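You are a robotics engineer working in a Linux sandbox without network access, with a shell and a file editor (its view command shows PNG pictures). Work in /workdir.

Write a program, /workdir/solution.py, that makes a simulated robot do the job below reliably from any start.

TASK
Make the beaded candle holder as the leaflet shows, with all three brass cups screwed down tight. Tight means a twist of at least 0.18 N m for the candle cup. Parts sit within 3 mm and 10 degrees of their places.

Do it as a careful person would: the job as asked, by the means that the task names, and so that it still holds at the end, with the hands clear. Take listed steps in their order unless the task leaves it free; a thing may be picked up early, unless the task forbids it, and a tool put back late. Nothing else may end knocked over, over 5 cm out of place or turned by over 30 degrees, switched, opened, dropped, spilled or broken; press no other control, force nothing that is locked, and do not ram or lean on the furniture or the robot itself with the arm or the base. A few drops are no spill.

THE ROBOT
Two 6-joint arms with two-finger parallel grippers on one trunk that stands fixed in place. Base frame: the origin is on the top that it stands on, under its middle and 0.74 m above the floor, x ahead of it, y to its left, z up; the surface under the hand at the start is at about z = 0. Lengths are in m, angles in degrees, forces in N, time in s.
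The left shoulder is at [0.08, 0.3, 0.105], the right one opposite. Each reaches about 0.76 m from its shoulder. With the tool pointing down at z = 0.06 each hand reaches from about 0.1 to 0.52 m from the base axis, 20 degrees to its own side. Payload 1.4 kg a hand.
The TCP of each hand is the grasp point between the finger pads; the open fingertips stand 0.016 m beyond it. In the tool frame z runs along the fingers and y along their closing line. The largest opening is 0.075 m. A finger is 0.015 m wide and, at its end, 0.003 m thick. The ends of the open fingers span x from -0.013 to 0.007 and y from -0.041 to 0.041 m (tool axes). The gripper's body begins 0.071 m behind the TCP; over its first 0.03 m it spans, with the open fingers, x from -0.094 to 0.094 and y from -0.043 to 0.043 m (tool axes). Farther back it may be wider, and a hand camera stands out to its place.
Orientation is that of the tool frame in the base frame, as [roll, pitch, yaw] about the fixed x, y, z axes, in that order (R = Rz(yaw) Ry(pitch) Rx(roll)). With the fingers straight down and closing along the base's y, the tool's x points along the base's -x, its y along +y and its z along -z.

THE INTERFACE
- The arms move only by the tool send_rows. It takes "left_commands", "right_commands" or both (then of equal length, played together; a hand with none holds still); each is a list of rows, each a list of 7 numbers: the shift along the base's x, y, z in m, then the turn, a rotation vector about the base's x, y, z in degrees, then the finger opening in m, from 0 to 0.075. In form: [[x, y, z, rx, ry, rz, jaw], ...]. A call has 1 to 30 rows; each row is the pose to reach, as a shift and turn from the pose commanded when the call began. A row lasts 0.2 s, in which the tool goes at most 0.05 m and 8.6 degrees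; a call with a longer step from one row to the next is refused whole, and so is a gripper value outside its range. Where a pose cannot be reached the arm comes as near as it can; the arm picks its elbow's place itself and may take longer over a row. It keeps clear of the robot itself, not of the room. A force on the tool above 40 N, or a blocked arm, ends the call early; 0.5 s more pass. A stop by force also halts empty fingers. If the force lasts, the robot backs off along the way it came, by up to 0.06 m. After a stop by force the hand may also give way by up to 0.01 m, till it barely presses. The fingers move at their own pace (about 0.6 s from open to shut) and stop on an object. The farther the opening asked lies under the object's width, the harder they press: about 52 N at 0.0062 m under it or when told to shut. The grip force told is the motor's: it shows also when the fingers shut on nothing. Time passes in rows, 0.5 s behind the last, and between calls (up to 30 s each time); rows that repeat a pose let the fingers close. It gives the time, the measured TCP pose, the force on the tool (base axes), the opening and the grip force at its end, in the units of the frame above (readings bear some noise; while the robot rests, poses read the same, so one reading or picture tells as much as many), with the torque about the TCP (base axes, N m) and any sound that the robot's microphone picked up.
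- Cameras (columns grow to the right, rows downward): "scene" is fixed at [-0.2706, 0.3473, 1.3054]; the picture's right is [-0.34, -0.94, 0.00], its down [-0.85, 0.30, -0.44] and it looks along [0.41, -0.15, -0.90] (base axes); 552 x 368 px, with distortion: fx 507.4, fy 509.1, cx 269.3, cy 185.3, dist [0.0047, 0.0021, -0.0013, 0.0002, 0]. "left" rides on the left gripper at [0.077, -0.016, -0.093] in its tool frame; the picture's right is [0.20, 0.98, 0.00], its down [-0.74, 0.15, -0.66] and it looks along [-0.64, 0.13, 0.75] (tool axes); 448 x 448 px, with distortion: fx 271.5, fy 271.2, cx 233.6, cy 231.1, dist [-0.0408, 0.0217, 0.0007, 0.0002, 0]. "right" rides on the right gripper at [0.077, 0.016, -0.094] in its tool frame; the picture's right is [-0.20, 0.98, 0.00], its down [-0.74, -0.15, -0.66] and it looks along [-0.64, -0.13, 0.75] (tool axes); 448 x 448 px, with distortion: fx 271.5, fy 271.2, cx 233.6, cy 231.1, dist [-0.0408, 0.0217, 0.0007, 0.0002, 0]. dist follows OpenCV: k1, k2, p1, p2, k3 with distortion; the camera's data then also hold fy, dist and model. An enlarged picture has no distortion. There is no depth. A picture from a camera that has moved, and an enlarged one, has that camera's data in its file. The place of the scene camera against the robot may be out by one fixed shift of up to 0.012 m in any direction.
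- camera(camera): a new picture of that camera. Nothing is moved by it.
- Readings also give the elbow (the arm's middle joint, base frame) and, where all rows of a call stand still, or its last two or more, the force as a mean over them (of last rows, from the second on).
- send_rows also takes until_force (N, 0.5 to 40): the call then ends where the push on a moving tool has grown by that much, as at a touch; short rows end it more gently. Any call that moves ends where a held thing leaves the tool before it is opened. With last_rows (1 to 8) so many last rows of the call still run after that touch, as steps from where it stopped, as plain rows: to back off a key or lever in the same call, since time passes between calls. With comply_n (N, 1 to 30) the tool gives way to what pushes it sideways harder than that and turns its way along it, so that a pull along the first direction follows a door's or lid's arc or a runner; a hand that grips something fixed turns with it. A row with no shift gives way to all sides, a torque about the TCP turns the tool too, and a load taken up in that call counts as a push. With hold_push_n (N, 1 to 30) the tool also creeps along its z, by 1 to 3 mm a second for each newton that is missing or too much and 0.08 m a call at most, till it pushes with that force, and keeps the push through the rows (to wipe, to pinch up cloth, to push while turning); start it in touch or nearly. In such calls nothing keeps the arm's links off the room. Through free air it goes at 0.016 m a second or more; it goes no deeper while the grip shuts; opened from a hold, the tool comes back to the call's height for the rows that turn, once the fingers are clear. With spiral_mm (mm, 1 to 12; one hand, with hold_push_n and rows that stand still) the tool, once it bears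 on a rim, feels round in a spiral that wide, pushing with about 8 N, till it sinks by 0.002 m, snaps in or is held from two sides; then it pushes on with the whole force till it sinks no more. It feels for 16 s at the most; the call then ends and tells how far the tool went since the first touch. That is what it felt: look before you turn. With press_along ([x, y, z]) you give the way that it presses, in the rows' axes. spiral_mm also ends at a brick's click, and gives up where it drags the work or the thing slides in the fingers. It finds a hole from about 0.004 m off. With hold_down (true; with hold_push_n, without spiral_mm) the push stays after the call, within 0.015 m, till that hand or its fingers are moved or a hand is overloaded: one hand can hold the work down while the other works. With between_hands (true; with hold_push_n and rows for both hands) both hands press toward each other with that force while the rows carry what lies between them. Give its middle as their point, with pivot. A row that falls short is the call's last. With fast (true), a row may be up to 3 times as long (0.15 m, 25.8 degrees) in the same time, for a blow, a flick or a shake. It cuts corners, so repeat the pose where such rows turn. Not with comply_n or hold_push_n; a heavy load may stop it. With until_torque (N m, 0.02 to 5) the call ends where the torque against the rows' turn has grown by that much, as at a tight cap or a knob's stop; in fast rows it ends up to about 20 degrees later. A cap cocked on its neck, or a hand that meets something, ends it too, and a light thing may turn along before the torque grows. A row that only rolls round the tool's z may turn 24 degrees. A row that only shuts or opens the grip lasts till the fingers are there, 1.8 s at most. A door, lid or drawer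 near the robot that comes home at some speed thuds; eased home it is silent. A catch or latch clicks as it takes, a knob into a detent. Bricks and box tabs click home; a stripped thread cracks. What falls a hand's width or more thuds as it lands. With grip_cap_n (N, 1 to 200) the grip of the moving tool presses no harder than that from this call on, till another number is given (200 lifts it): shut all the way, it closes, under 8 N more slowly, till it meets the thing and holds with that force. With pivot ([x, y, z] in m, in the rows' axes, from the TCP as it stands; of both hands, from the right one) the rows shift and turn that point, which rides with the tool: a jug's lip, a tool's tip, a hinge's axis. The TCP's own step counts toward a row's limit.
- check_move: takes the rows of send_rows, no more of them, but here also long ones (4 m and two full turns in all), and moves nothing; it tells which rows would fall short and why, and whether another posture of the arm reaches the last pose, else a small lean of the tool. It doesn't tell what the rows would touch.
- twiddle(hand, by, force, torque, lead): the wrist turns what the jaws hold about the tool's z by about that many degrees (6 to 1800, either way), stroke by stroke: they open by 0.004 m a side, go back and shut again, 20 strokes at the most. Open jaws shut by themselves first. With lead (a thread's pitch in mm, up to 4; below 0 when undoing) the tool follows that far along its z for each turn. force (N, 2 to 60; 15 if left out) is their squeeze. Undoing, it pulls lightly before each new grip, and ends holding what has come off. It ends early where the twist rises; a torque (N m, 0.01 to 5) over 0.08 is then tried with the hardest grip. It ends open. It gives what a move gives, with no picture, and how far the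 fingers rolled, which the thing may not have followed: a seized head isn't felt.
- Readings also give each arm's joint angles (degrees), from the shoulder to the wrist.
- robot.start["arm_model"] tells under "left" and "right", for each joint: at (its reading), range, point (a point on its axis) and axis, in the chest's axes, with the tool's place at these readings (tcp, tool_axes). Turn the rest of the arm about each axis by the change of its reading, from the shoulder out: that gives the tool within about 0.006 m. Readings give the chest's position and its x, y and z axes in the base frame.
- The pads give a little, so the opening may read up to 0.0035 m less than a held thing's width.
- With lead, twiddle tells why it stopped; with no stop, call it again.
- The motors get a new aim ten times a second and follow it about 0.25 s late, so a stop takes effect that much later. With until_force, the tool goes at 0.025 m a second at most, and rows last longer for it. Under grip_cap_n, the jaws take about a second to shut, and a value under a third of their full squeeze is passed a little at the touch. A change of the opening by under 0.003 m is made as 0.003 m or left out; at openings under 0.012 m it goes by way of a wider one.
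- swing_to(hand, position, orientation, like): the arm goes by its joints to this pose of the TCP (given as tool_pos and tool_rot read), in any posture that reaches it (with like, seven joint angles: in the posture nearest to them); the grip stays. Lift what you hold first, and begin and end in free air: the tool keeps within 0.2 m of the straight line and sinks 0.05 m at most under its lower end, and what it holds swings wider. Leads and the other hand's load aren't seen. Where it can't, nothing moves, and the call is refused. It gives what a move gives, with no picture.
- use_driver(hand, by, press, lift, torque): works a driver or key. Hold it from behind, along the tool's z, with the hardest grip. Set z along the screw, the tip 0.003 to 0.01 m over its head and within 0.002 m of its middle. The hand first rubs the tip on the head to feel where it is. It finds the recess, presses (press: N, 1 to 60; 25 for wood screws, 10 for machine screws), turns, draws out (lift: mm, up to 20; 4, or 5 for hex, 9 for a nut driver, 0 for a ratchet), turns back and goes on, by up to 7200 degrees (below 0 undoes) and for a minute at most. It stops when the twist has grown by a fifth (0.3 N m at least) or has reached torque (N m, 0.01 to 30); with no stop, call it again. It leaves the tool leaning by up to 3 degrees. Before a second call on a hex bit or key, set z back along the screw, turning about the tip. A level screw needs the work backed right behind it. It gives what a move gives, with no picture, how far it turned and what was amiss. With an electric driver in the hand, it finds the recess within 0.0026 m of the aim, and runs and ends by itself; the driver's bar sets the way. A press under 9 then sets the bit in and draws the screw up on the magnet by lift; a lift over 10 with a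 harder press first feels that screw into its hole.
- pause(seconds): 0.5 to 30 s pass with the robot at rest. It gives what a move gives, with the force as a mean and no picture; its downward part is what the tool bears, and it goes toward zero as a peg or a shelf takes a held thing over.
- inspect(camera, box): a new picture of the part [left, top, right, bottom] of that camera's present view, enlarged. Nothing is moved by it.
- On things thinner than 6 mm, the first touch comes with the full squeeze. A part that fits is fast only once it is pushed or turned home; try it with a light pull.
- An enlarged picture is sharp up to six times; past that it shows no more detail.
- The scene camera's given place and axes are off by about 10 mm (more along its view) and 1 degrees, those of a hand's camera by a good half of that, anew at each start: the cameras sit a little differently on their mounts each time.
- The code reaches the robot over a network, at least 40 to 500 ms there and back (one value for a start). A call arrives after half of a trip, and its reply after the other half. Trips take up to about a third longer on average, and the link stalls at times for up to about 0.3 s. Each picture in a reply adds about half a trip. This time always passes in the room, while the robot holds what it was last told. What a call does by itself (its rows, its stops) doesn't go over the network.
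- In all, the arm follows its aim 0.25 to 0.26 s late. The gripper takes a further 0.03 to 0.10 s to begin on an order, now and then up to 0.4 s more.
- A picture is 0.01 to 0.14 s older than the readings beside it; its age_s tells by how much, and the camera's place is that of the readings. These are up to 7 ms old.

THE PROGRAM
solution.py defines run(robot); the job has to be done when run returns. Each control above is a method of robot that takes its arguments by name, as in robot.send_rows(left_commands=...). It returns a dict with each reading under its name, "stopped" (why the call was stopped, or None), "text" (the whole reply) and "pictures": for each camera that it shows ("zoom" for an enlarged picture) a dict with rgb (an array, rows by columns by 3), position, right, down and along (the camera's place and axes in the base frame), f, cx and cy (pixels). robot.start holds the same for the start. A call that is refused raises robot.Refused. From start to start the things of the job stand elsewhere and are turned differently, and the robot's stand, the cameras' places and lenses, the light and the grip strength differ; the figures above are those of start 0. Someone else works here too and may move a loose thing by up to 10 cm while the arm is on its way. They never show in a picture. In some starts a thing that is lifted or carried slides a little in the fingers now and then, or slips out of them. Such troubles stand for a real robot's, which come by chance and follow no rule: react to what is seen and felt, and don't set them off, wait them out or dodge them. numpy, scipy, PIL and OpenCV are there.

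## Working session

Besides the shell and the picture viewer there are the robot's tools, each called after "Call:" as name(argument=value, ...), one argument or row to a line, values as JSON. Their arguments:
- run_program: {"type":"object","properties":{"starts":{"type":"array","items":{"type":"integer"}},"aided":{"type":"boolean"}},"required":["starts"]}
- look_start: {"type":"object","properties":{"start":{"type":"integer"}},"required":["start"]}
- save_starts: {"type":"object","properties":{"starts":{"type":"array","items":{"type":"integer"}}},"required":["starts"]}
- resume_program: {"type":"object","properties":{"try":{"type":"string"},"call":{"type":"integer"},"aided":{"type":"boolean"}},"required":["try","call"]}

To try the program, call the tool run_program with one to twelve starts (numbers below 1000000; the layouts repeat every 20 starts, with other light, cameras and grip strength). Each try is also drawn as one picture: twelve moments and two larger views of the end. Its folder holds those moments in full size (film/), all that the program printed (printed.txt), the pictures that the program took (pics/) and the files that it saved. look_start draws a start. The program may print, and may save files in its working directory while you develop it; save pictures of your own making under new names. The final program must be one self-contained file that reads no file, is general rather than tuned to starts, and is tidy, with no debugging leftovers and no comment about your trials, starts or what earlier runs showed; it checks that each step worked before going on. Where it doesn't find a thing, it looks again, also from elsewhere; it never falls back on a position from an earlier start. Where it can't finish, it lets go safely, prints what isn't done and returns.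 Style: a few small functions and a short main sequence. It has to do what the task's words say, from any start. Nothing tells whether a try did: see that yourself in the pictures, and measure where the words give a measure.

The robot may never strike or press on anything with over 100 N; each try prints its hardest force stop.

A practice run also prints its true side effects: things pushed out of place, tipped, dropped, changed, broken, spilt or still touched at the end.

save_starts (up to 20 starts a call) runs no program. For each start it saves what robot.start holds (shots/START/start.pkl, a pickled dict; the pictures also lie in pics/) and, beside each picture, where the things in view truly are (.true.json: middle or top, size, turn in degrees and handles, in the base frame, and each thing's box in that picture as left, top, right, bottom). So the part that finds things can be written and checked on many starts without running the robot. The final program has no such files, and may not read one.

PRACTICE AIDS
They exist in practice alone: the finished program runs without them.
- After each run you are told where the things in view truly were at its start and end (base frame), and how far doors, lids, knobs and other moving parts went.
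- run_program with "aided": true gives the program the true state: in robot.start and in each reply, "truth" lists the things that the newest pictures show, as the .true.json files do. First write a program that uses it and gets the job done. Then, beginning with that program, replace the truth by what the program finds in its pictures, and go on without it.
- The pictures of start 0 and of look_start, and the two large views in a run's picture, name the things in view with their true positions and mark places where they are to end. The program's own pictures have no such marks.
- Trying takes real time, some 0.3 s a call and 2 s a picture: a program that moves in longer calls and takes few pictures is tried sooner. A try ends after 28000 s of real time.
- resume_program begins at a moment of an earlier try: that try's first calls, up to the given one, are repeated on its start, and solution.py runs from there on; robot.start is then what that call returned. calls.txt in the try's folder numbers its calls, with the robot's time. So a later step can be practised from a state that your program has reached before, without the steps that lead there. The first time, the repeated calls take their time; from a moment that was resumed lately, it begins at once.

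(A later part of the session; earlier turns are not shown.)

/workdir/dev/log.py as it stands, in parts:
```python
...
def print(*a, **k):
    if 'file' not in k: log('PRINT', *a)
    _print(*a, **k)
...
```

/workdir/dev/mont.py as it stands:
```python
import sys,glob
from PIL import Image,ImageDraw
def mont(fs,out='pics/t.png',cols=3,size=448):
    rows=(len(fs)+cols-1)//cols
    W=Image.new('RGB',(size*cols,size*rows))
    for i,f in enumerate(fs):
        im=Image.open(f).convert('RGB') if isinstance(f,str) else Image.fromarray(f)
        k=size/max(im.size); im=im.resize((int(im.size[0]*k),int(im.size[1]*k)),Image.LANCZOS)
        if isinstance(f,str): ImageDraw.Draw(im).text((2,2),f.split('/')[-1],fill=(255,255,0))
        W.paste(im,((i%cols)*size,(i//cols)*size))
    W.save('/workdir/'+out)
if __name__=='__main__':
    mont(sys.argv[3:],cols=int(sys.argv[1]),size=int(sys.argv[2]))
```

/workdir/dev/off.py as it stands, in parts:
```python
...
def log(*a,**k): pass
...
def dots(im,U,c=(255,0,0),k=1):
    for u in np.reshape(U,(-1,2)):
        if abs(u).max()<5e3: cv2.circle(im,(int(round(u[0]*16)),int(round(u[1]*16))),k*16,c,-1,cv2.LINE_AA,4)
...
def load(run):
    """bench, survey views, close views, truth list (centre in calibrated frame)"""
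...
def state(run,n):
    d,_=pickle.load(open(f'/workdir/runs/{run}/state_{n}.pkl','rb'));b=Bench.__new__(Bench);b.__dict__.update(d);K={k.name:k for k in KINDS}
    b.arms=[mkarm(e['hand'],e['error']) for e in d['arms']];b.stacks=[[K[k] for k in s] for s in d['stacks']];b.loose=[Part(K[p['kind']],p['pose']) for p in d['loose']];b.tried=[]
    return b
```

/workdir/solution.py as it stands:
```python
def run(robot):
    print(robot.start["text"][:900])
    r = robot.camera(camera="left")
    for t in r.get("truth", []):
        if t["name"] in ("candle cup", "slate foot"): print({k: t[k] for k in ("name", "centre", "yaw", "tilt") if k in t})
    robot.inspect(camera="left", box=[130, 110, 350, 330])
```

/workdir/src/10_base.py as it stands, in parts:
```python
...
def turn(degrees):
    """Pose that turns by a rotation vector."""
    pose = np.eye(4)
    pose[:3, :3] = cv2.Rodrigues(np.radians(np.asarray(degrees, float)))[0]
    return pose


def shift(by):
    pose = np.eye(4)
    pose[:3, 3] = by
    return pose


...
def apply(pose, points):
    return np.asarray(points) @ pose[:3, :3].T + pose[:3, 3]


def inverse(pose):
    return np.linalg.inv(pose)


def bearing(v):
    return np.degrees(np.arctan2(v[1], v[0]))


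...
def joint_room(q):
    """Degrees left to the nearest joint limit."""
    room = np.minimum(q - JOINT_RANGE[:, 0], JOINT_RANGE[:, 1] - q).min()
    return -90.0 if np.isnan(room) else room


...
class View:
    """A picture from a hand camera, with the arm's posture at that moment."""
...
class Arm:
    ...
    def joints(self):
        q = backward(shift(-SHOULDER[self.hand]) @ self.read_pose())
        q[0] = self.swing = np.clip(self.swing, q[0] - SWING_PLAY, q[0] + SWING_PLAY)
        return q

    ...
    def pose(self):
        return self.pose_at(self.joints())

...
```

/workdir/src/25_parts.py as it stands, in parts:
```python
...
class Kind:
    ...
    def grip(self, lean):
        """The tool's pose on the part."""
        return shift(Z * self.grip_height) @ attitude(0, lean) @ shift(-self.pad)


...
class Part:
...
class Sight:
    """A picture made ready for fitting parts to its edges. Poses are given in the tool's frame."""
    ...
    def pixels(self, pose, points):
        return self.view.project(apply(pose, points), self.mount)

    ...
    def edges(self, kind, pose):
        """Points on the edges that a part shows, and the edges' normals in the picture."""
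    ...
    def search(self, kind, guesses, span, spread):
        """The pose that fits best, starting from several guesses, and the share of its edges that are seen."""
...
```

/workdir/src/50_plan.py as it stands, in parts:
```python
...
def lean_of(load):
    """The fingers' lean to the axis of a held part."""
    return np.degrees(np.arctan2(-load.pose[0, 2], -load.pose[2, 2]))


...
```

```bash
cd /workdir/dev; sed -n 1,40p off.py; python strip.py /tmp/sol.py >/dev/null; cd /tmp; python - <<'EOF'
import pickle, numpy as np, json, glob
from sol import *
np.set_printoptions(precision=3,suppress=True)
d,_=pickle.load(open('/workdir/runs/033_start42/state_630.pkl','rb'))
a=Arm.__new__(Arm); a.__dict__.update(d['arms'][0]); print(a.error)
for pos,rot in (([0.3488, 0.0413, 0.1896],[165.3, 42.9, 73.0]),([0.3456, 0.0481, 0.1945],[178.6, 39.5, 144.1])):
    a.reply={'left_tool_pos':pos,'left_tool_rot':rot}
    p=a.pose(); print(p[:3,3],'side tilt',np.degrees(np.arcsin(p[2,1])),'lean',np.degrees(np.arccos(-p[2,2])),'heading',bearing(p[:3,1])-90, a.joints(), joint_room(a.joints()))
EOF
cd /workdir; python dev/mont.py 3 440 runs/032_start42/pics/7{69,74,82}_zoom.png $(ls runs/035_start42/pics/*zoom.png | tail -1) $(ls runs/036_start42/pics/*zoom.png | tail -1)
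```

```text
"""offline helpers: exec src, rebuild views"""
import glob,pickle,sys,time,json
sys.path.insert(0,'/workdir/dev')
from mont import mont
for f in sorted(glob.glob('/workdir/src/*.py')): exec(compile(open(f).read(),f,'exec'))
def log(*a,**k): pass
np.set_printoptions(precision=4,suppress=True,linewidth=170)
def mkarm(h,err=None):
    a=Arm.__new__(Arm);a.hand=h;a.error=np.zeros(17) if err is None else err;a.load=None;return a
def mkview(d,arms):
    v=View.__new__(View);v.__dict__.update(d);v.arm=arms[d['arm']];v.load=None;v.rgb=d['rgb'].astype('f4');return v
def dots(im,U,c=(255,0,0),k=1):
    for u in np.reshape(U,(-1,2)):
        if abs(u).max()<5e3: cv2.circle(im,(int(round(u[0]*16)),int(round(u[1]*16))),k*16,c,-1,cv2.LINE_AA,4)
def truth(s):
    L={}
    for c in('scene','left','right'):
        for t in json.load(open(f'/workdir/shots/{s%20}/pics/000_{c}.true.json'))['things']: L[t['name'],tuple(t['centre'])]=t
    return list(L.values())
def load(run):
    """bench, survey views, close views, truth list (centre in calibrated frame)"""
    f=sorted(glob.glob(f'/workdir/runs/{run}/state_*.pkl'),key=lambda f:int(f.split('_')[-1][:-4]))[0]
    d,T=pickle.load(open(f,'rb'));b=Bench.__new__(Bench);b.__dict__.update(d)
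    arms={e['hand']:mkarm(e['hand'],e['error']) for e in d['arms']};b.arms=list(arms.values());b.loose=[]
    V=[mkview(x,arms) for x in pickle.load(open(f'/workdir/runs/{run}/views.pkl','rb'))]
    try: C=[mkview(x,arms) for x in pickle.load(open(f'/workdir/runs/{run}/close.pkl','rb'))]
    except FileNotFoundError: C=[]
    tf=[t for t in T if t['name']=='slate foot'][0]['centre']
    for t in T: t['p']=apply(b.foot,np.array(t['centre'])-[tf[0],tf[1],0])
    return b,V,C,T
def u8(v): return np.ascontiguousarray(v.rgb.astype('u1'))
def state(run,n):
    d,_=pickle.load(open(f'/workdir/runs/{run}/state_{n}.pkl','rb'));b=Bench.__new__(Bench);b.__dict__.update(d);K={k.name:k for k in KINDS}
    b.arms=[mkarm(e['hand'],e['error']) for e in d['arms']];b.stacks=[[K[k] for k in s] for s in d['stacks']];b.loose=[Part(K[p['kind']],p['pose']) for p in d['loose']];b.tried=[]
    return b
[-0.125  0.26  -0.561  1.31   2.66  -0.095  0.002 -0.001 -0.003  0.037
 -0.503 -0.006  0.002  0.003 -0.019  0.034 -0.338]
[0.352 0.048 0.186] side tilt 11.250089335870104 lean 42.46210189580902 heading -95.97473481052361 [-32.371   2.906  93.498  52.921 -34.529  58.973] 34.07862567592697
[0.349 0.055 0.194] side tilt 3.5414526370461608 lean 39.385166056649076 heading -33.29215031689671 [-43.323  -1.273  96.099  46.06    6.176  -5.84 ] 40.93963031595748
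```

View /workdir/pics/t.png

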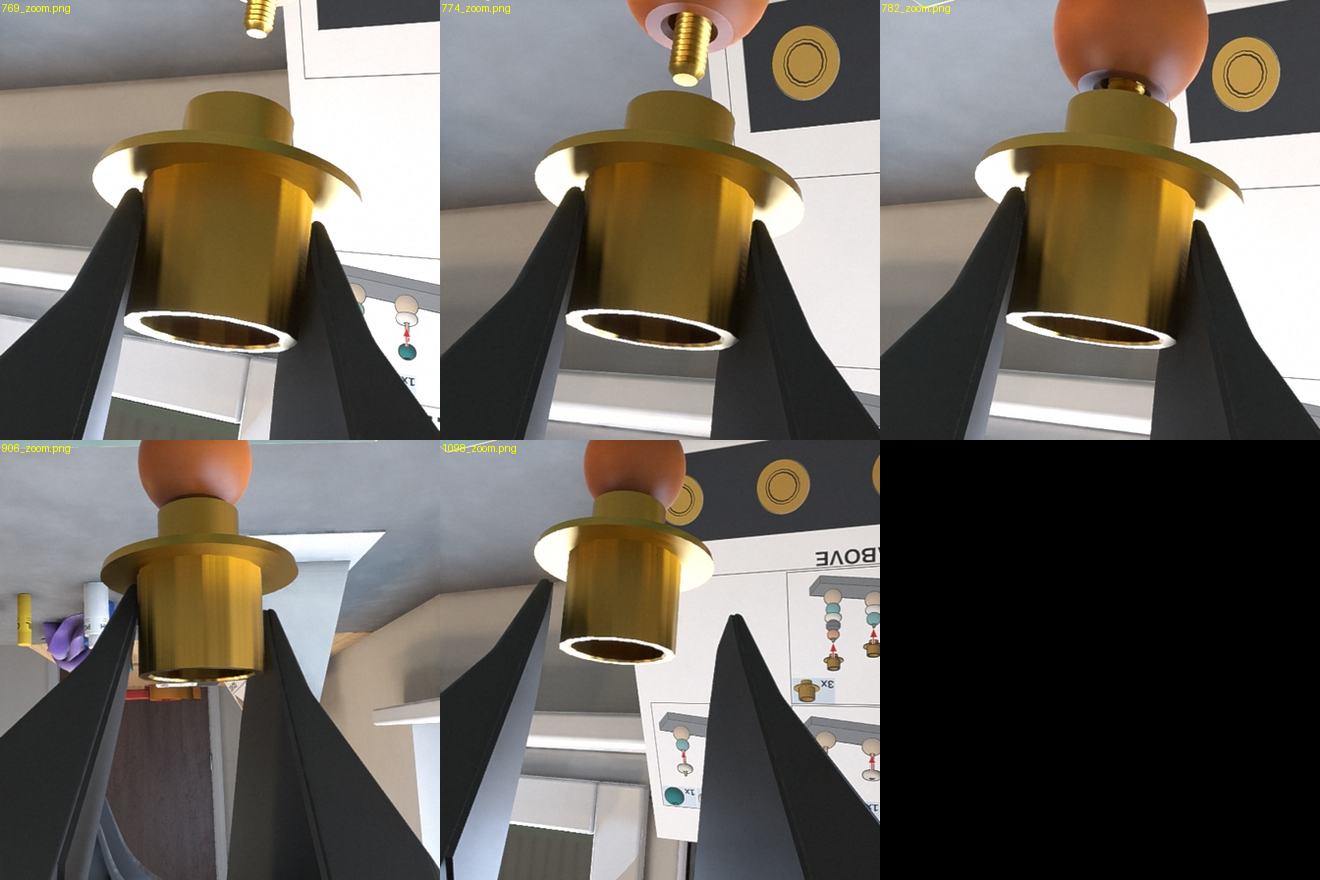

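```bash
cd /workdir/dev; cat > t40.py <<'EOF'
from off import *
import re
K={k.name:k for k in KINDS}
rows={}
for d in sorted(glob.glob('/workdir/runs/03[03]_start*')):
    for l in open(d+'/log.txt'):
        w=l.split()
        if len(w)>1 and w[1]=='load':
            v,k,p=pickle.load(open(f'{d}/fit_{int(w[0]):04d}.pkl','rb'))
            if k!='candle cup' and p[:3,2]@[-.3,0,-1]<0: p=p@turn(X*180)
            rows.setdefault(k,[]).append((d.split('runs/')[1],int(w[0]),np.degrees(np.arcsin(p[1,2])),p[1,3]*1e3,np.degrees(np.arctan2(-p[0,2],-p[2,2])),float(w[-2]),float(w[-1])*1e3))
for k,r in rows.items():
    a=np.array([x[2:] for x in r]);print(k,len(r),'side tilt',np.percentile(a[:,0],[0,5,50,95,100]).round(1),'y',np.percentile(a[:,1],[0,5,50,95,100]).round(1),'share',np.percentile(a[:,3],[0,5,50]).round(2),'open',np.percentile(a[:,4],[0,5,50,95,100]).round(1))
for x in sorted(rows['candle cup'],key=lambda x:-abs(x[2]))[:10]: print(x[:2],np.round(x[2:],2))
EOF
python t40.py
cat > t41.py <<'EOF'
from off import *
from PIL import Image
def picview(run,name,arm,mountfrom,opening):
    c=json.load(open(f'/workdir/runs/{run}/pics/{name}.json'))
    v=View.__new__(View);v.arm=arm;v.opening=opening;v.load=None;v.rgb=np.float32(Image.open(f'/workdir/runs/{run}/pics/{name}.png').convert('RGB'))
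    v.focal=np.array([c['f'],c.get('fy',c['f'])]);v.middle=np.array([c['cx'],c['cy']])-.5;v.dist=np.array(c.get('dist',np.zeros(5)),float)
    return v,c
if __name__=='__main__':
    b=state('033_start42',630);arm=b.arms[0]
    ref,k,p=pickle.load(open('/workdir/runs/034_start42/fit_0003.pkl','rb'))
    v,c=picview('032_start42','782_zoom',arm,None,.0263);print({k:c[k] for k in c if k!='rgb'});print(ref['focal'],ref['middle'],ref['given_mount'])
EOF
python t41.py
```

```text
large bead 175 side tilt [-8.  -1.7  0.   0.6  1.7] y [-2.4 -1.4  0.1  1.1  2.1] share [0.69 0.8  0.86] open [35.1 35.3 35.9 36.6 36.8]
small bead 114 side tilt [-4.9 -0.8 -0.   0.8  3.4] y [-1.8 -1.4 -0.2  1.7  2.1] share [0.82 0.84 0.89] open [23.2 23.3 23.9 24.3 24.4]
disc bead 113 side tilt [-1.4 -0.6  0.1  0.6  0.8] y [-2.  -1.7 -0.1  1.8  2.4] share [0.72 0.79 0.85] open [33.2 33.3 34.5 34.8 34.8]
round bead 118 side tilt [-1.1 -0.8  0.   0.5  1.1] y [-2.6 -1.5  0.   1.4  1.9] share [0.81 0.86 0.9 ] open [27.4 27.5 28.4 28.6 28.7]
faceted bead 57 side tilt [-2.  -1.7  0.   1.   1.2] y [-2.  -1.8 -0.5  1.5  2.1] share [0.8  0.84 0.89] open [27.6 27.9 28.7 29.3 29.3]
candle cup 188 side tilt [-5.3 -0.7  0.   0.7 13.2] y [-1.8 -1.5 -0.5  1.6  2.1] share [0.63 0.82 0.85] open [25.2 25.3 25.9 26.4 37. ]
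('030_start8', 977) [ 13.18   2.09 -43.4    0.86  37.  ]
('030_start11', 677) [-5.32  0.72 41.69  0.66 25.3 ]
('030_start18', 639) [-1.42 -0.89 43.38  0.87 25.9 ]
('030_start15', 419) [ 1.3   0.55 39.12  0.87 26.  ]
('030_start20', 512) [-1.27  2.12 29.23  0.84 26.4 ]
('033_start51', 418) [ 1.09 -0.36 22.25  0.85 25.3 ]
('030_start20', 509) [-1.01  1.83 27.15  0.83 26.4 ]
('030_start19', 697) [-0.95 -1.78 33.83  0.84 25.3 ]
('033_start51', 426) [ 0.94 -0.   24.65  0.87 25.4 ]
('033_start51', 423) [ 0.94 -0.39 22.28  0.88 25.3 ]
{'position': [0.2508, 0.117, 0.2105], 'right': [0.5483, 0.8179, -0.1745], 'down': [0.222, 0.0589, 0.9733], 'along': [0.8063, -0.5724, -0.1493], 'f': 782.4, 'cx': 237.3, 'cy': 332.5, 'age_s': 0.133}
[808. 808.] [229.9 355. ] [[ 0.2046 -0.7375 -0.6436  0.0774]
 [ 0.9788  0.1529  0.136  -0.0163]
 [-0.0019 -0.6578  0.7532 -0.0946]
 [ 0.      0.      0.      1.    ]]
```

```bash
cd /workdir/dev; cat > t42.py <<'EOF'
from t41 import *
b=state('033_start42',630);arm=b.arms[0]
ref,k,p=pickle.load(open('/workdir/runs/034_start42/fit_0003.pkl','rb'))
rc=json.load(open(sorted(glob.glob('/workdir/runs/034_start42/pics/*zoom.json'))[0]))
cam=lambda c:np.vstack([np.column_stack([c['right'],c['down'],c['along'],c['position']]),[0,0,0,1]])
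print(rc)
v,c=picview('032_start42','782_zoom',arm,None,.0263)
v.given_mount=ref['given_mount']@inverse(cam(rc))@cam(c)
S=Sight(v);rng=np.random.default_rng(0);ims=[]
def desc(p): return 'side %.1f lean %.1f'%(np.degrees(np.arcsin(p[1,2])),np.degrees(np.arctan2(-p[0,2],-p[2,2]))),p[:3,3]*1e3
print('ref',*desc(p))
for n in range(12):
    before=p@shift(rng.normal(0,.0005,3))@turn(rng.normal(0,1,3))
    guesses=[before@turn([x,y,0]) for x in (0,-12,12) for y in (0,-12,12,-24,24)]
    q,s=S.search(CUP,guesses,.009,np.array([.002,.002,.002,10,10]));print(*desc(q),round(s,2))
    im=u8(v);dots(im,S.pixels(q,S.edges(CUP,q)[0]));ims.append((abs(q[1,2]),im))
ims.sort(key=lambda e:e[0]);mont([ims[0][1],ims[-1][1],'/workdir/runs/030_start11/fit_0677.jpg'],cols=3)
EOF
python t42.py; grep -n -B6 -A6 "^677 " ../runs/030_start11/log.txt | cut -c1-180
```

```text
{'position': [0.2507, 0.117, 0.2105], 'right': [0.5483, 0.818, -0.1744], 'down': [0.2217, 0.0589, 0.9734], 'along': [0.8064, -0.5723, -0.149], 'f': 782.4, 'cx': 237.3, 'cy': 332.5, 'age_s': 0.133}
ref side -0.1 lean 41.3 [ 5.152  -1.0618 11.2161]
side -0.1 lean 41.5 [ 5.2865 -1.0398 11.1293] 0.84
side -0.1 lean 41.6 [ 5.3217 -1.0413 11.0731] 0.84
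side -0.1 lean 41.4 [ 5.176  -0.9981 11.2507] 0.84
side -0.1 lean 41.5 [ 5.2858 -1.0391 11.1304] 0.84
side -0.1 lean 41.5 [ 5.2689 -1.0324 11.1541] 0.84
side -0.1 lean 41.5 [ 5.2934 -1.0421 11.1212] 0.84
side -0.1 lean 41.5 [ 5.2464 -1.0526 11.1784] 0.84
side -0.3 lean 41.5 [ 5.2927 -1.0002 11.12  ] 0.84
side -0.1 lean 41.5 [ 5.2806 -1.0453 11.1346] 0.84
side -0.1 lean 41.4 [ 5.1836 -0.9908 11.2414] 0.84
side -0.3 lean 41.3 [ 5.178  -0.9867 11.2216] 0.84
side -0.1 lean 41.5 [ 5.2898 -1.0432 11.1178] 0.84
304-667   site [2.1 -1.8 2.1] [-0.4 0.3 -2.4] 216 112 0.69
305-671   site [1.1 -1.7 2.1] [-0.3 0.4 -2.8] 334 173 0.68
306-672   load [6.1 0.8 14.6] [-0.2 0.1 -0.1] 0.27 0.86 0.0253
307-672   est [3.7 0.8 8.6] [1.1 2.0 6.5] [1.9 2.2 6.5] [1.9 2.2 6.5] -42.03 TRUE [2.6 3.0 6.0] 1 -8.00 foot [357.0 135.0 -91.0]
308-675   aligned [-0.2 0.2 4.0] TRUE [-0.4 -0.0 3.0] 1 -9.00 foot [357.0 135.0 -91.0]
309-676   push [-0.0 -0.1 -4.0] 3.89 [2.5 -2.0 3.2] TRUE [-0.4 -0.0 -5.0] 0 -9.00 foot [357.0 135.0 -91.0]
310:677   load [6.5 0.7 14.8] [0.4 -0.1 0.1] 5.58 0.66 0.0253
311:677   bottom [0.6 1.5 -4.3] TRUE [-0.4 -0.0 -5.0] 0 -9.00 foot [357.0 135.0 -91.0]
312-678   stroke 2.81 [-1.0 -3.0 -10.0] [-0.4 -0.3 1.7] 0.0253 [-2.1 -1.8 0.2] stopped in row 3 (left hand): the torque grew by t TRUE [-0.4 -0.0 -5.0] 0 -11.00 foot [357.0 135.0 -
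313-682    step 0.0200 2.01 [1.1 -2.4 1.8] 0.0375 TRUE [-0.4 -0.0 -5.0] 0 -11.00 foot [357.0 135.0 -91.0]
314-683    step 0.0100 -1.80 [1.5 -1.8 0.2] 0.0375 TRUE [-0.4 -0.0 -5.0] 0 -11.00 foot [357.0 135.0 -91.0]
315-684    step 0.0100 -5.06 [0.6 -1.2 1.0] 0.0375 TRUE [-0.4 -0.0 -5.0] 0 -11.00 foot [357.0 135.0 -91.0]
316-685    step 0.0500 -8.75 [0.7 -1.3 1.0] 0.0375 TRUE [-0.4 -0.0 -5.0] 0 -11.00 foot [357.0 135.0 -91.0]
317-686    step 0.0800 -12.31 [-2.5 0.9 -2.2] 0.0375 TRUE [-0.4 -0.0 -5.0] 0 -11.00 foot [357.0 135.0 -91.0]
```

View /workdir/pics/t.png

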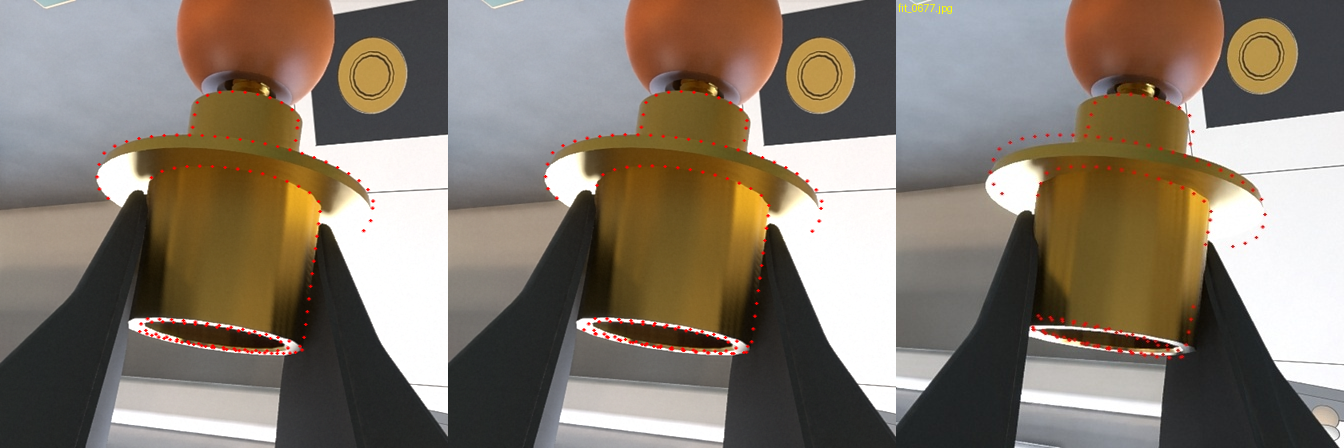

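```bash
cd /workdir/dev; cat > t43.py <<'EOF'
from off import *
import re
vec=lambda s:np.array([float(x) for x in s.split()])
rows=[]
for d in sorted(sum((glob.glob(f'/workdir/runs/{a}_start*') for a in sys.argv[1:]),[])):
    for l in open(d+'/log.txt'):
        w=l.split();V=re.findall(r'\[(.*?)\]',l)
        if len(w)<2: continue
        if w[1]=='load': n=int(w[0])
        if w[1]=='bottom':
            v,k,p=pickle.load(open(f'{d}/fit_{n:04d}.pkl','rb'))
            if k=='candle cup':
                lean=lean_of(Part(CUP,p));tip=apply(inverse(p),[[.007,0,.016],[-.005,0,.016]])[:,2].min()
                rows.append([d.split('runs/')[1],n,lean,(inverse(p)-CUP.grip(lean))[2,3]*1e3,tip*1e3,[],None])
        if w[1]=='stroke': rows[-1][5].append([float(w[2]),*vec(V[1]),float(l.split(']')[2].split()[0])*1e3,*vec(V[2]),np.hypot(*vec(V[0])[:2])])
        if w[1]=='twists' and w[2]!='inf': rows[-1][6]=(float(w[2]),vec(V[0])[-3:])
for r in sorted(rows,key=lambda r:r[3]):
    if r[5]:
        a=np.array(r[5]);print(r[0],r[1],'lean %.0f dh %.1f tip %.1f'%tuple(r[2:5]),'turned %.0f n %d Fz max %.1f mean %.1f Fxy %.1f open %.1f dz %.1f M %.0f'%(a[-1,0],len(a),a[:,3].max(),a[:,3].mean(),np.hypot(a[:,1],a[:,2]).max(),a[:,4].max(),a[:,7].mean(),a[:,8].max()),r[6] and '%.0f %s'%(r[6][0]*100,r[6][1]))
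EOF
python t43.py 030 033 034
```

```text
034_start42 3 lean 41 dh -4.1 tip -4.8 turned 1581 n 14 Fz max 4.3 mean -0.3 Fxy 7.8 open 26.3 dz 0.4 M 26 4 [36. 34. 43.]
033_start51 651 lean 43 dh -3.0 tip -3.7 turned 1475 n 13 Fz max 2.4 mean 0.2 Fxy 7.2 open 26.4 dz 0.0 M 29 6 [36. 33. 42.]
033_start42 658 lean 43 dh -2.9 tip -3.6 turned 1505 n 14 Fz max -0.5 mean -1.6 Fxy 5.4 open 26.3 dz 0.2 M 24 4 [30. 36. 41.]
033_start51 426 lean 25 dh -2.7 tip -2.7 turned 1487 n 13 Fz max 0.8 mean -0.7 Fxy 6.0 open 26.5 dz -0.2 M 24 2 [28. 34. 33.]
030_start19 712 lean 36 dh -2.6 tip -3.1 turned 1451 n 13 Fz max -0.1 mean -1.6 Fxy 3.4 open 26.4 dz 0.3 M 28 4 [27. 32. 60.]
030_start11 446 lean 23 dh -2.4 tip -2.2 turned 1451 n 13 Fz max 1.1 mean -0.5 Fxy 3.6 open 26.5 dz -0.1 M 30 3 [31. 28. 36.]
030_start8 742 lean 28 dh -2.2 tip -2.4 turned 1449 n 13 Fz max 1.1 mean 0.0 Fxy 3.6 open 26.5 dz 0.1 M 36 1 [27. 38. 43.]
030_start8 1020 lean 40 dh -2.2 tip -2.9 turned 1448 n 13 Fz max 0.4 mean -1.2 Fxy 6.1 open 26.5 dz 0.3 M 28 2 [32. 30. 45.]
033_start51 538 lean 26 dh -2.2 tip -2.2 turned 1466 n 13 Fz max 2.3 mean -0.6 Fxy 3.8 open 26.5 dz -0.1 M 25 2 [37. 31. 25.]
033_start42 541 lean 29 dh -1.9 tip -2.1 turned 1445 n 13 Fz max 0.9 mean -1.2 Fxy 5.6 open 26.6 dz 0.1 M 28 1 [12. 34. 45.]
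030_start17 702 lean 36 dh -1.8 tip -2.3 turned 1438 n 15 Fz max 1.4 mean -0.1 Fxy 7.9 open 26.3 dz 0.4 M 31 3 [29. 39. 43.]
030_start12 408 lean 26 dh -1.8 tip -1.8 turned 1446 n 13 Fz max 0.8 mean -0.1 Fxy 5.5 open 26.4 dz 0.1 M 28 4 [38. 32. 38.]
030_start16 601 lean 26 dh -1.5 tip -1.5 turned 1452 n 13 Fz max 1.0 mean -0.1 Fxy 5.2 open 26.7 dz 0.0 M 30 6 [28. 34. 44.]
030_start19 589 lean 30 dh -1.4 tip -1.7 turned 1445 n 13 Fz max 0.9 mean -0.8 Fxy 5.1 open 26.6 dz 0.2 M 25 4 [27. 34. 39.]
030_start10 415 lean 28 dh -1.1 tip -1.3 turned 1442 n 13 Fz max 1.7 mean -0.1 Fxy 6.5 open 26.6 dz 0.4 M 37 3 [27. 34. 41.]
030_start15 775 lean 41 dh -1.1 tip -1.7 turned 1477 n 13 Fz max 1.8 mean -0.2 Fxy 8.2 open 26.5 dz 0.3 M 30 3 [35. 33. 38.]
030_start20 624 lean 29 dh -1.0 tip -1.2 turned 1437 n 13 Fz max 0.6 mean 0.2 Fxy 4.3 open 26.4 dz -0.1 M 28 1 [25. 32. 40.]
030_start26 706 lean 33 dh -0.9 tip -1.4 turned 1441 n 15 Fz max 1.0 mean 0.3 Fxy 5.0 open 26.6 dz -0.0 M 27 1 [28. 32. 35.]
030_start17 479 lean 29 dh -0.9 tip -1.1 turned 1437 n 13 Fz max 0.5 mean -0.2 Fxy 6.2 open 26.3 dz 0.2 M 32 2 [28. 33. 31.]
030_start10 715 lean 34 dh -0.8 tip -1.3 turned 1449 n 15 Fz max 2.5 mean 0.2 Fxy 7.6 open 26.2 dz 0.1 M 24 4 [19. 36. 43.]
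030_start11 677 lean 42 dh -0.6 tip -1.2 turned 1393 n 15 Fz max 1.7 mean 0.1 Fxy 4.0 open 27.4 dz 0.7 M 34 2 [18. 41. 44.]
030_start15 419 lean 39 dh -0.5 tip -1.2 turned 1458 n 13 Fz max 1.4 mean -0.1 Fxy 2.2 open 26.4 dz 0.5 M 27 2 [30. 31. 37.]
030_start8 856 lean 39 dh -0.5 tip -1.2 turned 1453 n 13 Fz max 1.0 mean -0.0 Fxy 4.6 open 26.5 dz 0.2 M 26 4 [25. 37. 47.]
030_start21 740 lean 41 dh -0.3 tip -1.0 turned 1451 n 15 Fz max 4.0 mean -0.8 Fxy 8.3 open 26.5 dz -0.2 M 32 3 [40. 33. 51.]
030_start18 525 lean 26 dh -0.1 tip -0.2 turned 1463 n 13 Fz max 2.4 mean -0.1 Fxy 5.6 open 26.5 dz -0.0 M 25 3 [31. 40. 40.]
030_start16 491 lean 29 dh -0.0 tip -0.3 turned 1447 n 13 Fz max 1.2 mean 0.1 Fxy 2.8 open 26.4 dz 0.1 M 27 2 [21. 38. 40.]
030_start18 415 lean 29 dh -0.0 tip -0.2 turned 1447 n 13 Fz max 1.3 mean -0.2 Fxy 4.2 open 26.7 dz -0.1 M 31 2 [29. 38. 37.]
030_start16 708 lean 34 dh 0.0 tip -0.4 turned 1448 n 15 Fz max 1.8 mean -0.0 Fxy 5.3 open 26.5 dz -0.0 M 28 5 [22. 42. 43.]
030_start26 599 lean 29 dh 0.1 tip -0.1 turned 1451 n 13 Fz max 1.1 mean -0.1 Fxy 3.8 open 26.4 dz -0.1 M 26 3 [18. 22. 51.]
030_start15 632 lean 34 dh 0.2 tip -0.3 turned 1440 n 13 Fz max 0.4 mean -0.5 Fxy 4.8 open 26.6 dz -0.7 M 28 1 [28. 25. 36.]
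030_start12 659 lean 35 dh 0.2 tip -0.3 turned 1439 n 13 Fz max 1.1 mean -0.3 Fxy 5.9 open 26.4 dz 0.1 M 34 3 [28. 34. 33.]
030_start21 621 lean 29 dh 0.3 tip 0.1 turned 1462 n 13 Fz max 1.2 mean -1.3 Fxy 2.4 open 26.5 dz 0.1 M 21 3 [34. 33. 41.]
030_start19 472 lean 30 dh 0.4 tip 0.1 turned 1443 n 13 Fz max 2.0 mean -0.8 Fxy 5.5 open 26.4 dz 0.2 M 24 3 [38. 39. 51.]
030_start26 469 lean 29 dh 0.4 tip 0.2 turned 1452 n 13 Fz max 2.5 mean -0.2 Fxy 3.9 open 26.4 dz -0.1 M 20 4 [27. 38. 34.]
030_start17 592 lean 27 dh 0.6 tip 0.4 turned 1444 n 13 Fz max 0.7 mean -0.4 Fxy 7.4 open 26.5 dz 0.1 M 30 3 [28. 31. 39.]
030_start12 522 lean 29 dh 0.6 tip 0.4 turned 1452 n 13 Fz max 0.8 mean -0.0 Fxy 6.3 open 26.4 dz 0.1 M 23 3 [22. 26. 51.]
030_start21 508 lean 26 dh 0.6 tip 0.6 turned 1510 n 14 Fz max 0.8 mean -1.0 Fxy 4.2 open 26.5 dz 0.1 M 21 3 [28. 33. 61.]
030_start20 512 lean 29 dh 0.9 tip 0.6 turned 1436 n 13 Fz max 1.1 mean -0.1 Fxy 3.9 open 26.4 dz -0.1 M 34 3 [25. 35. 39.]
033_start42 436 lean 29 dh 1.0 tip 0.8 turned 1445 n 13 Fz max 0.3 mean -1.5 Fxy 4.6 open 26.3 dz 0.1 M 31 2 [24. 27. 42.]
030_start11 558 lean 30 dh 1.5 tip 1.2 turned 1459 n 13 Fz max 1.3 mean -0.7 Fxy 3.2 open 26.5 dz 0.1 M 27 1 [30. 29. 39.]
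030_start10 531 lean 29 dh 2.8 tip 2.5 turned 1451 n 13 Fz max 0.8 mean -0.0 Fxy 5.8 open 26.6 dz 0.1 M 24 3 [28. 44. 36.]
030_start20 781 lean 43 dh 4.6 tip 3.9 turned 1434 n 15 Fz max 1.2 mean -0.7 Fxy 4.9 open 26.2 dz -0.2 M 22 4 [29. 30. 39.]
030_start18 639 lean 43 dh 9.6 tip 8.9 turned 1454 n 16 Fz max 0.6 mean -0.0 Fxy 4.5 open 26.2 dz -0.0 M 23 2 [26. 28. 63.]
```

```bash
cd /workdir; python - <<'EOF'
import glob,re
for d in sorted(glob.glob('runs/03[03]_start*')):
    prev=None;out=[]
    for l in open(d+'/log.txt'):
        w=l.split()
        if len(w)>1 and w[1]=='STEP': st=w[2][:3]+w[-1]
        m=re.search(r'foot \[(.*?)\]$',l.strip()) if 'TRUE' in l else None
        if m:
            f=[float(x) for x in m.group(1).split()]
            if prev and f!=prev: out.append('%s:%s%s'%(st,w[1],str([int(a-b) for a,b in zip(f,prev)]).replace(' ','')))
            prev=f
    print(d[5:],*out)
EOF
grep -A42 "STEP candle cup 0" runs/033_start51/log.txt | cut -c1-190 | grep -v "site\|find\|load"| tail -32
```

```text
030_start10 can0:stroke[1,0,0] can0:stroke[-1,0,0] can0:stroke[1,0,0] can0:stroke[-1,0,0] can2:stroke[0,0,-1] can2:stroke[-1,0,0]
030_start11 can0:step[1,0,0] can0:step[-1,0,0] can0:step[1,0,-1] can0:step[1,0,0] can2:stroke[2,0,0] can2:stroke[-1,0,0] can2:stroke[-1,0,0] can2:stroke[2,0,0] can2:stroke[-1,0,0] can2:stroke[-1,0,0] can2:stroke[1,0,0] can2:stroke[1,0,0] can2:stroke[-1,0,0] can2:stroke[1,0,0] can2:stroke[-1,0,0] can2:step[-2,0,0]
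030_start12 can2:stroke[0,-1,0]
030_start15 can0:stroke[0,-1,0] can2:stroke[1,0,0] can2:stroke[-1,0,0]
030_start16 can1:step[0,-1,0] can2:stroke[-1,0,0]
030_start17 can2:stroke[1,0,0] can2:stroke[-1,0,0] can2:stroke[1,0,0] can2:stroke[-1,-1,0] can2:stroke[1,0,0] can2:stroke[-1,0,0]
030_start18 can0:stroke[1,0,0] can0:stroke[-1,0,0] can0:stroke[1,0,0] can0:stroke[-1,0,0] can0:step[1,0,0] can0:step[-1,0,0] can0:step[1,0,0]
030_start19 can1:stroke[0,-1,0]
030_start20 can0:stroke[1,0,0] can0:stroke[-1,0,0] can0:stroke[1,0,0] can0:stroke[-1,0,0] can0:stroke[1,0,0] can0:stroke[-1,0,0] can1:push[0,1,0] can1:stroke[1,-1,0] can1:stroke[-1,0,0] can1:stroke[1,0,0] can1:stroke[-1,0,0] can1:step[1,0,0] can1:step[-1,0,0] can1:step[1,0,0] can1:step[-1,0,0] can2:est[1,0,0] can2:push[-1,0,0] can2:stroke[1,0,0]
030_start21 can1:step[0,-1,0] can2:stroke[1,0,0] can2:step[-1,0,0] can2:stroke[1,0,0]
030_start26 can2:step[-1,-1,0] can2:step[1,0,0] can2:step[-1,0,0] can2:step[1,0,0] can2:step[-1,0,0]
030_start8 can0:stroke[1,0,0] can0:stroke[-1,0,0] can0:stroke[1,0,0] can0:stroke[-1,0,0] can0:stroke[1,0,0] can0:stroke[-1,0,0] can1:step[0,0,-1] can2:est[-1,0,0] can2:stroke[1,0,0] can2:step[-1,0,0] can2:stroke[1,0,0] can2:stroke[-1,0,0] can2:stroke[1,0,0] can2:stroke[-1,0,0] can2:step[1,0,0]
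033_start42 can0:stroke[1,0,0] can0:stroke[-1,0,0] can2:push[-1,0,0]
033_start51 can0:step[2,0,-1] can0:step[1,0,0] can0:step[-1,0,0] can2:stroke[0,-1,0]
423   est [0.5 -1.6 8.9] [-1.0 -0.7 7.9] [-0.3 -0.6 7.6] [-0.3 -0.6 7.6] -14.71 TRUE [-2.0 -1.0 9.0] 2 -49.00 foot [355.0 135.0 -90.0]
424   aligned [-0.5 -0.5 3.0] TRUE [-2.0 -1.0 4.0] 2 -49.00 foot [355.0 135.0 -90.0]
425   push [1.7 -0.1 -6.5] 1.50 [0.5 0.0 -0.4] TRUE [0.0 0.0 -5.0] 0 -49.00 foot [355.0 135.0 -90.0]
426   bottom [0.6 0.5 -6.6] TRUE [0.0 0.0 -5.0] 0 -49.00 foot [355.0 135.0 -90.0]
427   stroke 59.85 [-5.0 -9.0 5.0] [-2.0 -0.4 -3.1] 0.0253 [-0.3 -1.3 -1.8]  TRUE [0.0 0.0 -5.0] 0 -109.00 foot [355.0 135.0 -90.0]
432    step 0.0200 42.37 [2.6 -1.6 0.7] 0.0373 TRUE [0.0 0.0 -5.0] 0 -109.00 foot [355.0 135.0 -90.0]
433    step 0.0200 38.93 [0.9 -1.0 0.4] 0.0373 TRUE [0.0 0.0 -5.0] 0 -109.00 foot [355.0 135.0 -90.0]
434    step 0.0200 35.24 [1.4 -1.0 0.0] 0.0373 TRUE [0.0 0.0 -5.0] 0 -109.00 foot [355.0 135.0 -90.0]
435    step 0.0100 31.74 [1.9 -0.3 0.8] 0.0373 TRUE [0.0 0.0 -5.0] 0 -109.00 foot [355.0 135.0 -90.0]
436    step 0.0400 28.21 [0.4 -1.2 0.6] 0.0373 TRUE [0.0 0.0 -5.0] 0 -109.00 foot [355.0 135.0 -90.0]
437    step 0.0100 24.71 [1.4 -1.2 -0.1] 0.0373 TRUE [0.0 0.0 -5.0] 0 -109.00 foot [355.0 135.0 -90.0]
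438    step 0.0300 21.15 [1.2 -1.1 1.0] 0.0373 TRUE [0.0 0.0 -5.0] 0 -109.00 foot [355.0 135.0 -90.0]
438   twists inf [2.0 2.0 2.0 1.0 4.0 1.0 3.0] TRUE [0.0 0.0 -5.0] 0 -109.00 foot [355.0 135.0 -90.0]
443   stroke 179.90 [1.0 -15.0 6.0] [-2.0 0.2 -2.2] 0.0254 [-0.6 -0.9 -0.9]  TRUE [0.0 0.0 -6.0] 0 141.00 foot [355.0 135.0 -90.0]
448   stroke 299.54 [0.0 -24.0 0.0] [-2.7 0.0 -2.1] 0.0254 [-0.4 0.2 -0.3]  TRUE [0.0 0.0 -6.0] 0 33.00 foot [355.0 135.0 -90.0]
454   stroke 419.43 [-4.0 15.0 7.0] [-2.0 -0.9 0.8] 0.0262 [-0.9 0.3 0.2]  TRUE [0.0 0.0 -6.0] 0 -84.00 foot [355.0 135.0 -90.0]
459   stroke 539.58 [-5.0 11.0 2.0] [-2.0 -0.4 -0.4] 0.0264 [-0.9 0.5 -0.3]  TRUE [0.0 0.0 -7.0] 0 155.00 foot [355.0 135.0 -90.0]
464   stroke 659.50 [2.0 -6.0 5.0] [-3.1 0.5 0.3] 0.0255 [-0.9 0.6 0.7]  TRUE [0.0 0.0 -7.0] 0 34.00 foot [355.0 135.0 -90.0]
470   stroke 779.21 [9.0 -18.0 3.0] [-1.5 -0.7 -1.5] 0.0259 [-0.8 0.6 -0.8]  TRUE [0.0 0.0 -7.0] 0 -81.00 foot [355.0 135.0 -90.0]
475   stroke 899.13 [1.0 -9.0 6.0] [-2.3 -0.3 0.8] 0.0265 [-1.0 0.1 0.1]  TRUE [0.0 0.0 -7.0] 0 159.00 foot [355.0 135.0 -90.0]
480   stroke 1018.02 [8.0 23.0 0.0] [-1.5 0.4 -0.1] 0.0255 [-1.3 1.6 0.3]  TRUE [0.0 0.0 -8.0] 0 36.00 foot [355.0 135.0 -90.0]
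486   stroke 1137.99 [3.0 -4.0 2.0] [-1.3 -0.6 -1.6] 0.0255 [-0.7 0.6 -0.6]  TRUE [0.0 0.0 -8.0] 0 -74.00 foot [355.0 135.0 -90.0]
492   stroke 1257.60 [-6.0 16.0 2.0] [-0.4 -0.3 0.5] 0.0254 [-0.3 -1.1 0.1]  TRUE [0.0 0.0 -8.0] 0 177.00 foot [355.0 135.0 -90.0]
496   stroke 1376.34 [1.0 -13.0 5.0] [-6.0 0.1 0.0] 0.0262 [-0.7 -1.8 -0.1]  TRUE [0.0 0.0 -9.0] 0 61.00 foot [355.0 135.0 -90.0]
501   stroke 1486.91 [9.0 -4.0 -5.0] [1.5 -0.8 -0.5] 0.0264 [-0.7 -0.5 0.4] stopped in row 21 (left hand): the torque grew by  TRUE [0.0 0.0 -9.0] 0 -48.00 foot [355.0 135.0 -90.0]
505    step 0.17 43.73 [-1.6 0.3 0.1] 0.0261 TRUE [0.0 0.0 -9.0] 0 -50.00 foot [355.0 135.0 -90.0]
506    step 0.21 40.40 [0.4 -1.4 1.5] 0.0260 TRUE [-0.6 0.0 -9.0] 0 -53.00 foot [357.0 135.0 -91.0]
507    step 0.25 37.62 [0.9 -0.7 0.1] 0.0260 TRUE [0.4 0.0 -9.0] 0 -55.00 foot [357.0 135.0 -91.0]
508    step 0.28 34.32 [1.7 -1.1 0.8] 0.0260 TRUE [0.4 0.0 -9.0] 0 -59.00 foot [357.0 135.0 -91.0]
509    step 0.34 31.42 [0.6 -1.4 -0.2] 0.0260 TRUE [-0.6 0.0 -9.0] 0 -61.00 foot [358.0 135.0 -91.0]
510    step 0.33 27.75 [-1.6 0.5 -1.1] 0.0260 TRUE [0.4 0.0 -9.0] 0 -63.00 foot [357.0 135.0 -91.0]
510   twists 0.0200 [17.0 21.0 25.0 28.0 34.0 33.0] TRUE [0.4 0.0 -9.0] 0 -63.00 foot [357.0 135.0 -91.0]
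```

```bash
cd /workdir/dev; cat > t44.py <<'EOF'
import glob,re,sys,numpy as np
import cv2
rows=[]
for d in sorted(sum((glob.glob(f'/workdir/runs/{a}_start*') for a in sys.argv[1:]),[])):
    cur=None;rod='2'
    for l in open(d+'/log.txt'):
        w=l.split()
        if len(w)<2: continue
        if w[1]=='STEP': rod=w[-1]
        if w[1]=='pick': hand=w[4]
        m=re.search(r'TRUE \[(.*?)\] (\S+) (\S+) foot \[(.*?)\]',l)
        if not m: continue
        yaw=float(m.group(3))-float(m.group(4).split()[2])
        if w[1]=='bottom': cur=dict(run=d.split('runs/')[1],rod=rod,hand=hand[0],y0=yaw,steps=[],fr=None,stop=None,n=0)
        if w[1]=='stroke':
            cur['stop']=(cur['y0']-yaw+180)%360-180
            if not any(r is cur for r in rows): rows.append(cur)
        if w[1]=='step' and cur['fr'] is not None and cur['stop'] is not None: cur['steps'].append(((cur['y0']-yaw+180)%360-180,float(w[2])))
        if w[1]=='twists' and w[2]=='inf': cur['fr']=np.median([float(x) for x in re.search(r'\[(.*?)\]',l).group(1).split()])/100
for r in rows:
    s=[(a,t-r['fr']) for a,t in r['steps']][-12:]
    print(r['run'],r['rod'],r['hand'],'stop %d |'%r['stop'],' '.join('%d:%d'%(a,round(t*100)) for a,t in s))
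EOF
python t44.py 030 033 | cut -c1-170
```

```text
030_start10 0 l stop -3 | -1:15 1:29 5:18 8:25 10:27 10:21 10:15 10:8 10:10 11:24 14:31 16:38
030_start10 1 l stop 3 | 5:16 8:17 11:15 14:25 17:41 19:33
030_start10 2 l stop -4 | -2:9 1:14 5:27 8:15 11:32 14:39
030_start11 0 l stop -2 | 0:17 3:16 5:28 9:25 12:33
030_start11 1 l stop 4 | 6:16 10:25 13:24 15:29 19:28 22:38
030_start11 2 l stop 0 | 44:9 48:2 51:7 55:2 2:12 2:2 2:6 2:15 5:18 8:16 12:39 14:42
030_start12 0 l stop 2 | 4:9 7:17 11:15 12:24 12:15 12:11 13:22 16:34 19:28 22:34
030_start12 1 l stop -1 | 1:17 4:18 7:18 11:17 14:19 17:23 20:48
030_start12 2 l stop 0 | 3:14 6:12 9:7 12:24 16:21 19:25 22:31 25:30
030_start15 0 l stop 0 | 3:17 6:8 9:20 13:28 16:29 19:35
030_start15 1 r stop 1 | 3:9 6:13 6:8 6:4 7:17 10:18 13:20 16:27 18:24 21:35
030_start15 2 l stop 1 | 3:9 7:12 10:20 13:17 16:17 19:32 23:30 26:35
030_start16 0 l stop 2 | 5:9 8:19 12:36 14:38
030_start16 1 l stop 5 | 7:5 10:15 14:25 17:20 20:22 23:28 26:38
030_start16 2 l stop 2 | 11:13 14:18 17:23 20:25 21:21 23:27 23:27 25:29 25:14 25:17 27:37 29:38
030_start17 0 l stop -2 | -2:1 -1:13 2:21 5:20 8:26 11:31 14:29
030_start17 1 l stop 1 | 2:12 3:15 3:5 5:13 8:31 10:26 13:25 16:28 19:36
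030_start17 2 l stop -4 | -1:9 2:15 5:17 9:16 9:28 9:14 12:16 15:19 17:26 20:36 23:40
030_start18 0 l stop 0 | 2:13 5:15 8:19 12:27 15:36 18:35
030_start18 1 l stop 7 | 9:23 12:16 13:17 13:9 13:10 16:18 19:28 22:37 24:37
030_start18 2 l stop 2 | 5:7 8:10 11:12 15:21 18:24 21:24 24:26 28:61
030_start19 0 l stop -2 | 4:19 7:28 10:21 13:23 15:34 15:17 15:30 15:8 15:3 16:35 18:36 20:48
030_start19 1 l stop 1 | 3:6 6:12 9:9 13:23 15:22 19:23 22:30 25:35
030_start19 2 l stop -2 | 0:5 4:9 7:14 10:13 14:22 17:27 21:23 23:28 26:56
030_start20 0 l stop -5 | -4:3 0:17 3:30 6:22 9:32 12:36
030_start20 1 l stop -1 | 1:6 1:4 4:14 7:29 10:23 12:22 15:24 18:31 21:39
030_start20 2 r stop -3 | -1:3 2:12 5:9 6:6 6:-10 7:10 10:10 13:13 16:24 19:25 22:26 24:35
030_start21 0 l stop 56 | 59:15 62:17 66:23 68:22 72:27 75:25 77:30 80:58
030_start21 1 l stop 3 | 5:14 8:19 9:18 9:10 10:17 13:12 15:31 18:30 21:38
030_start21 2 r stop -1 | 2:13 4:10 8:13 11:21 15:14 18:37 21:30 24:48
030_start26 0 l stop -3 | 0:9 3:8 7:23 9:34 13:30
030_start26 1 l stop 0 | 2:10 5:12 9:15 12:19 15:48
030_start26 2 l stop -1 | 1:18 4:9 7:22 11:15 14:18 17:24 20:27 23:31 26:34
030_start8 0 l stop -3 | 0:15 3:30 6:21 9:23 9:19 9:11 9:19 11:26 13:37 16:42
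030_start8 1 l stop 6 | 9:16 12:21 16:17 19:26 22:23 26:21 29:33 31:43
030_start8 2 l stop -1 | 1:8 5:12 8:13 12:16 15:21 18:21 21:25 25:30 29:28 31:43
033_start42 0 l stop -1 | 1:8 4:14 8:22 11:25 15:40
033_start42 1 l stop -2 | 1:10 4:17 7:16 10:20 13:15 13:19 13:15 13:11 15:33 18:44
033_start42 2 l stop 1 | 3:8 7:10 10:4 13:8 17:21 20:14 23:14 26:17 29:26 32:32 35:37
033_start51 0 l stop -1 | 1:15 3:19 5:23 9:26 11:32 13:31
033_start51 1 l stop 19 | 21:11 24:20 27:35 29:29 30:23
033_start51 2 l stop -2 | 1:3 4:4 7:10 11:12 14:16 17:14 20:18 23:24 25:30 28:27 30:36
```

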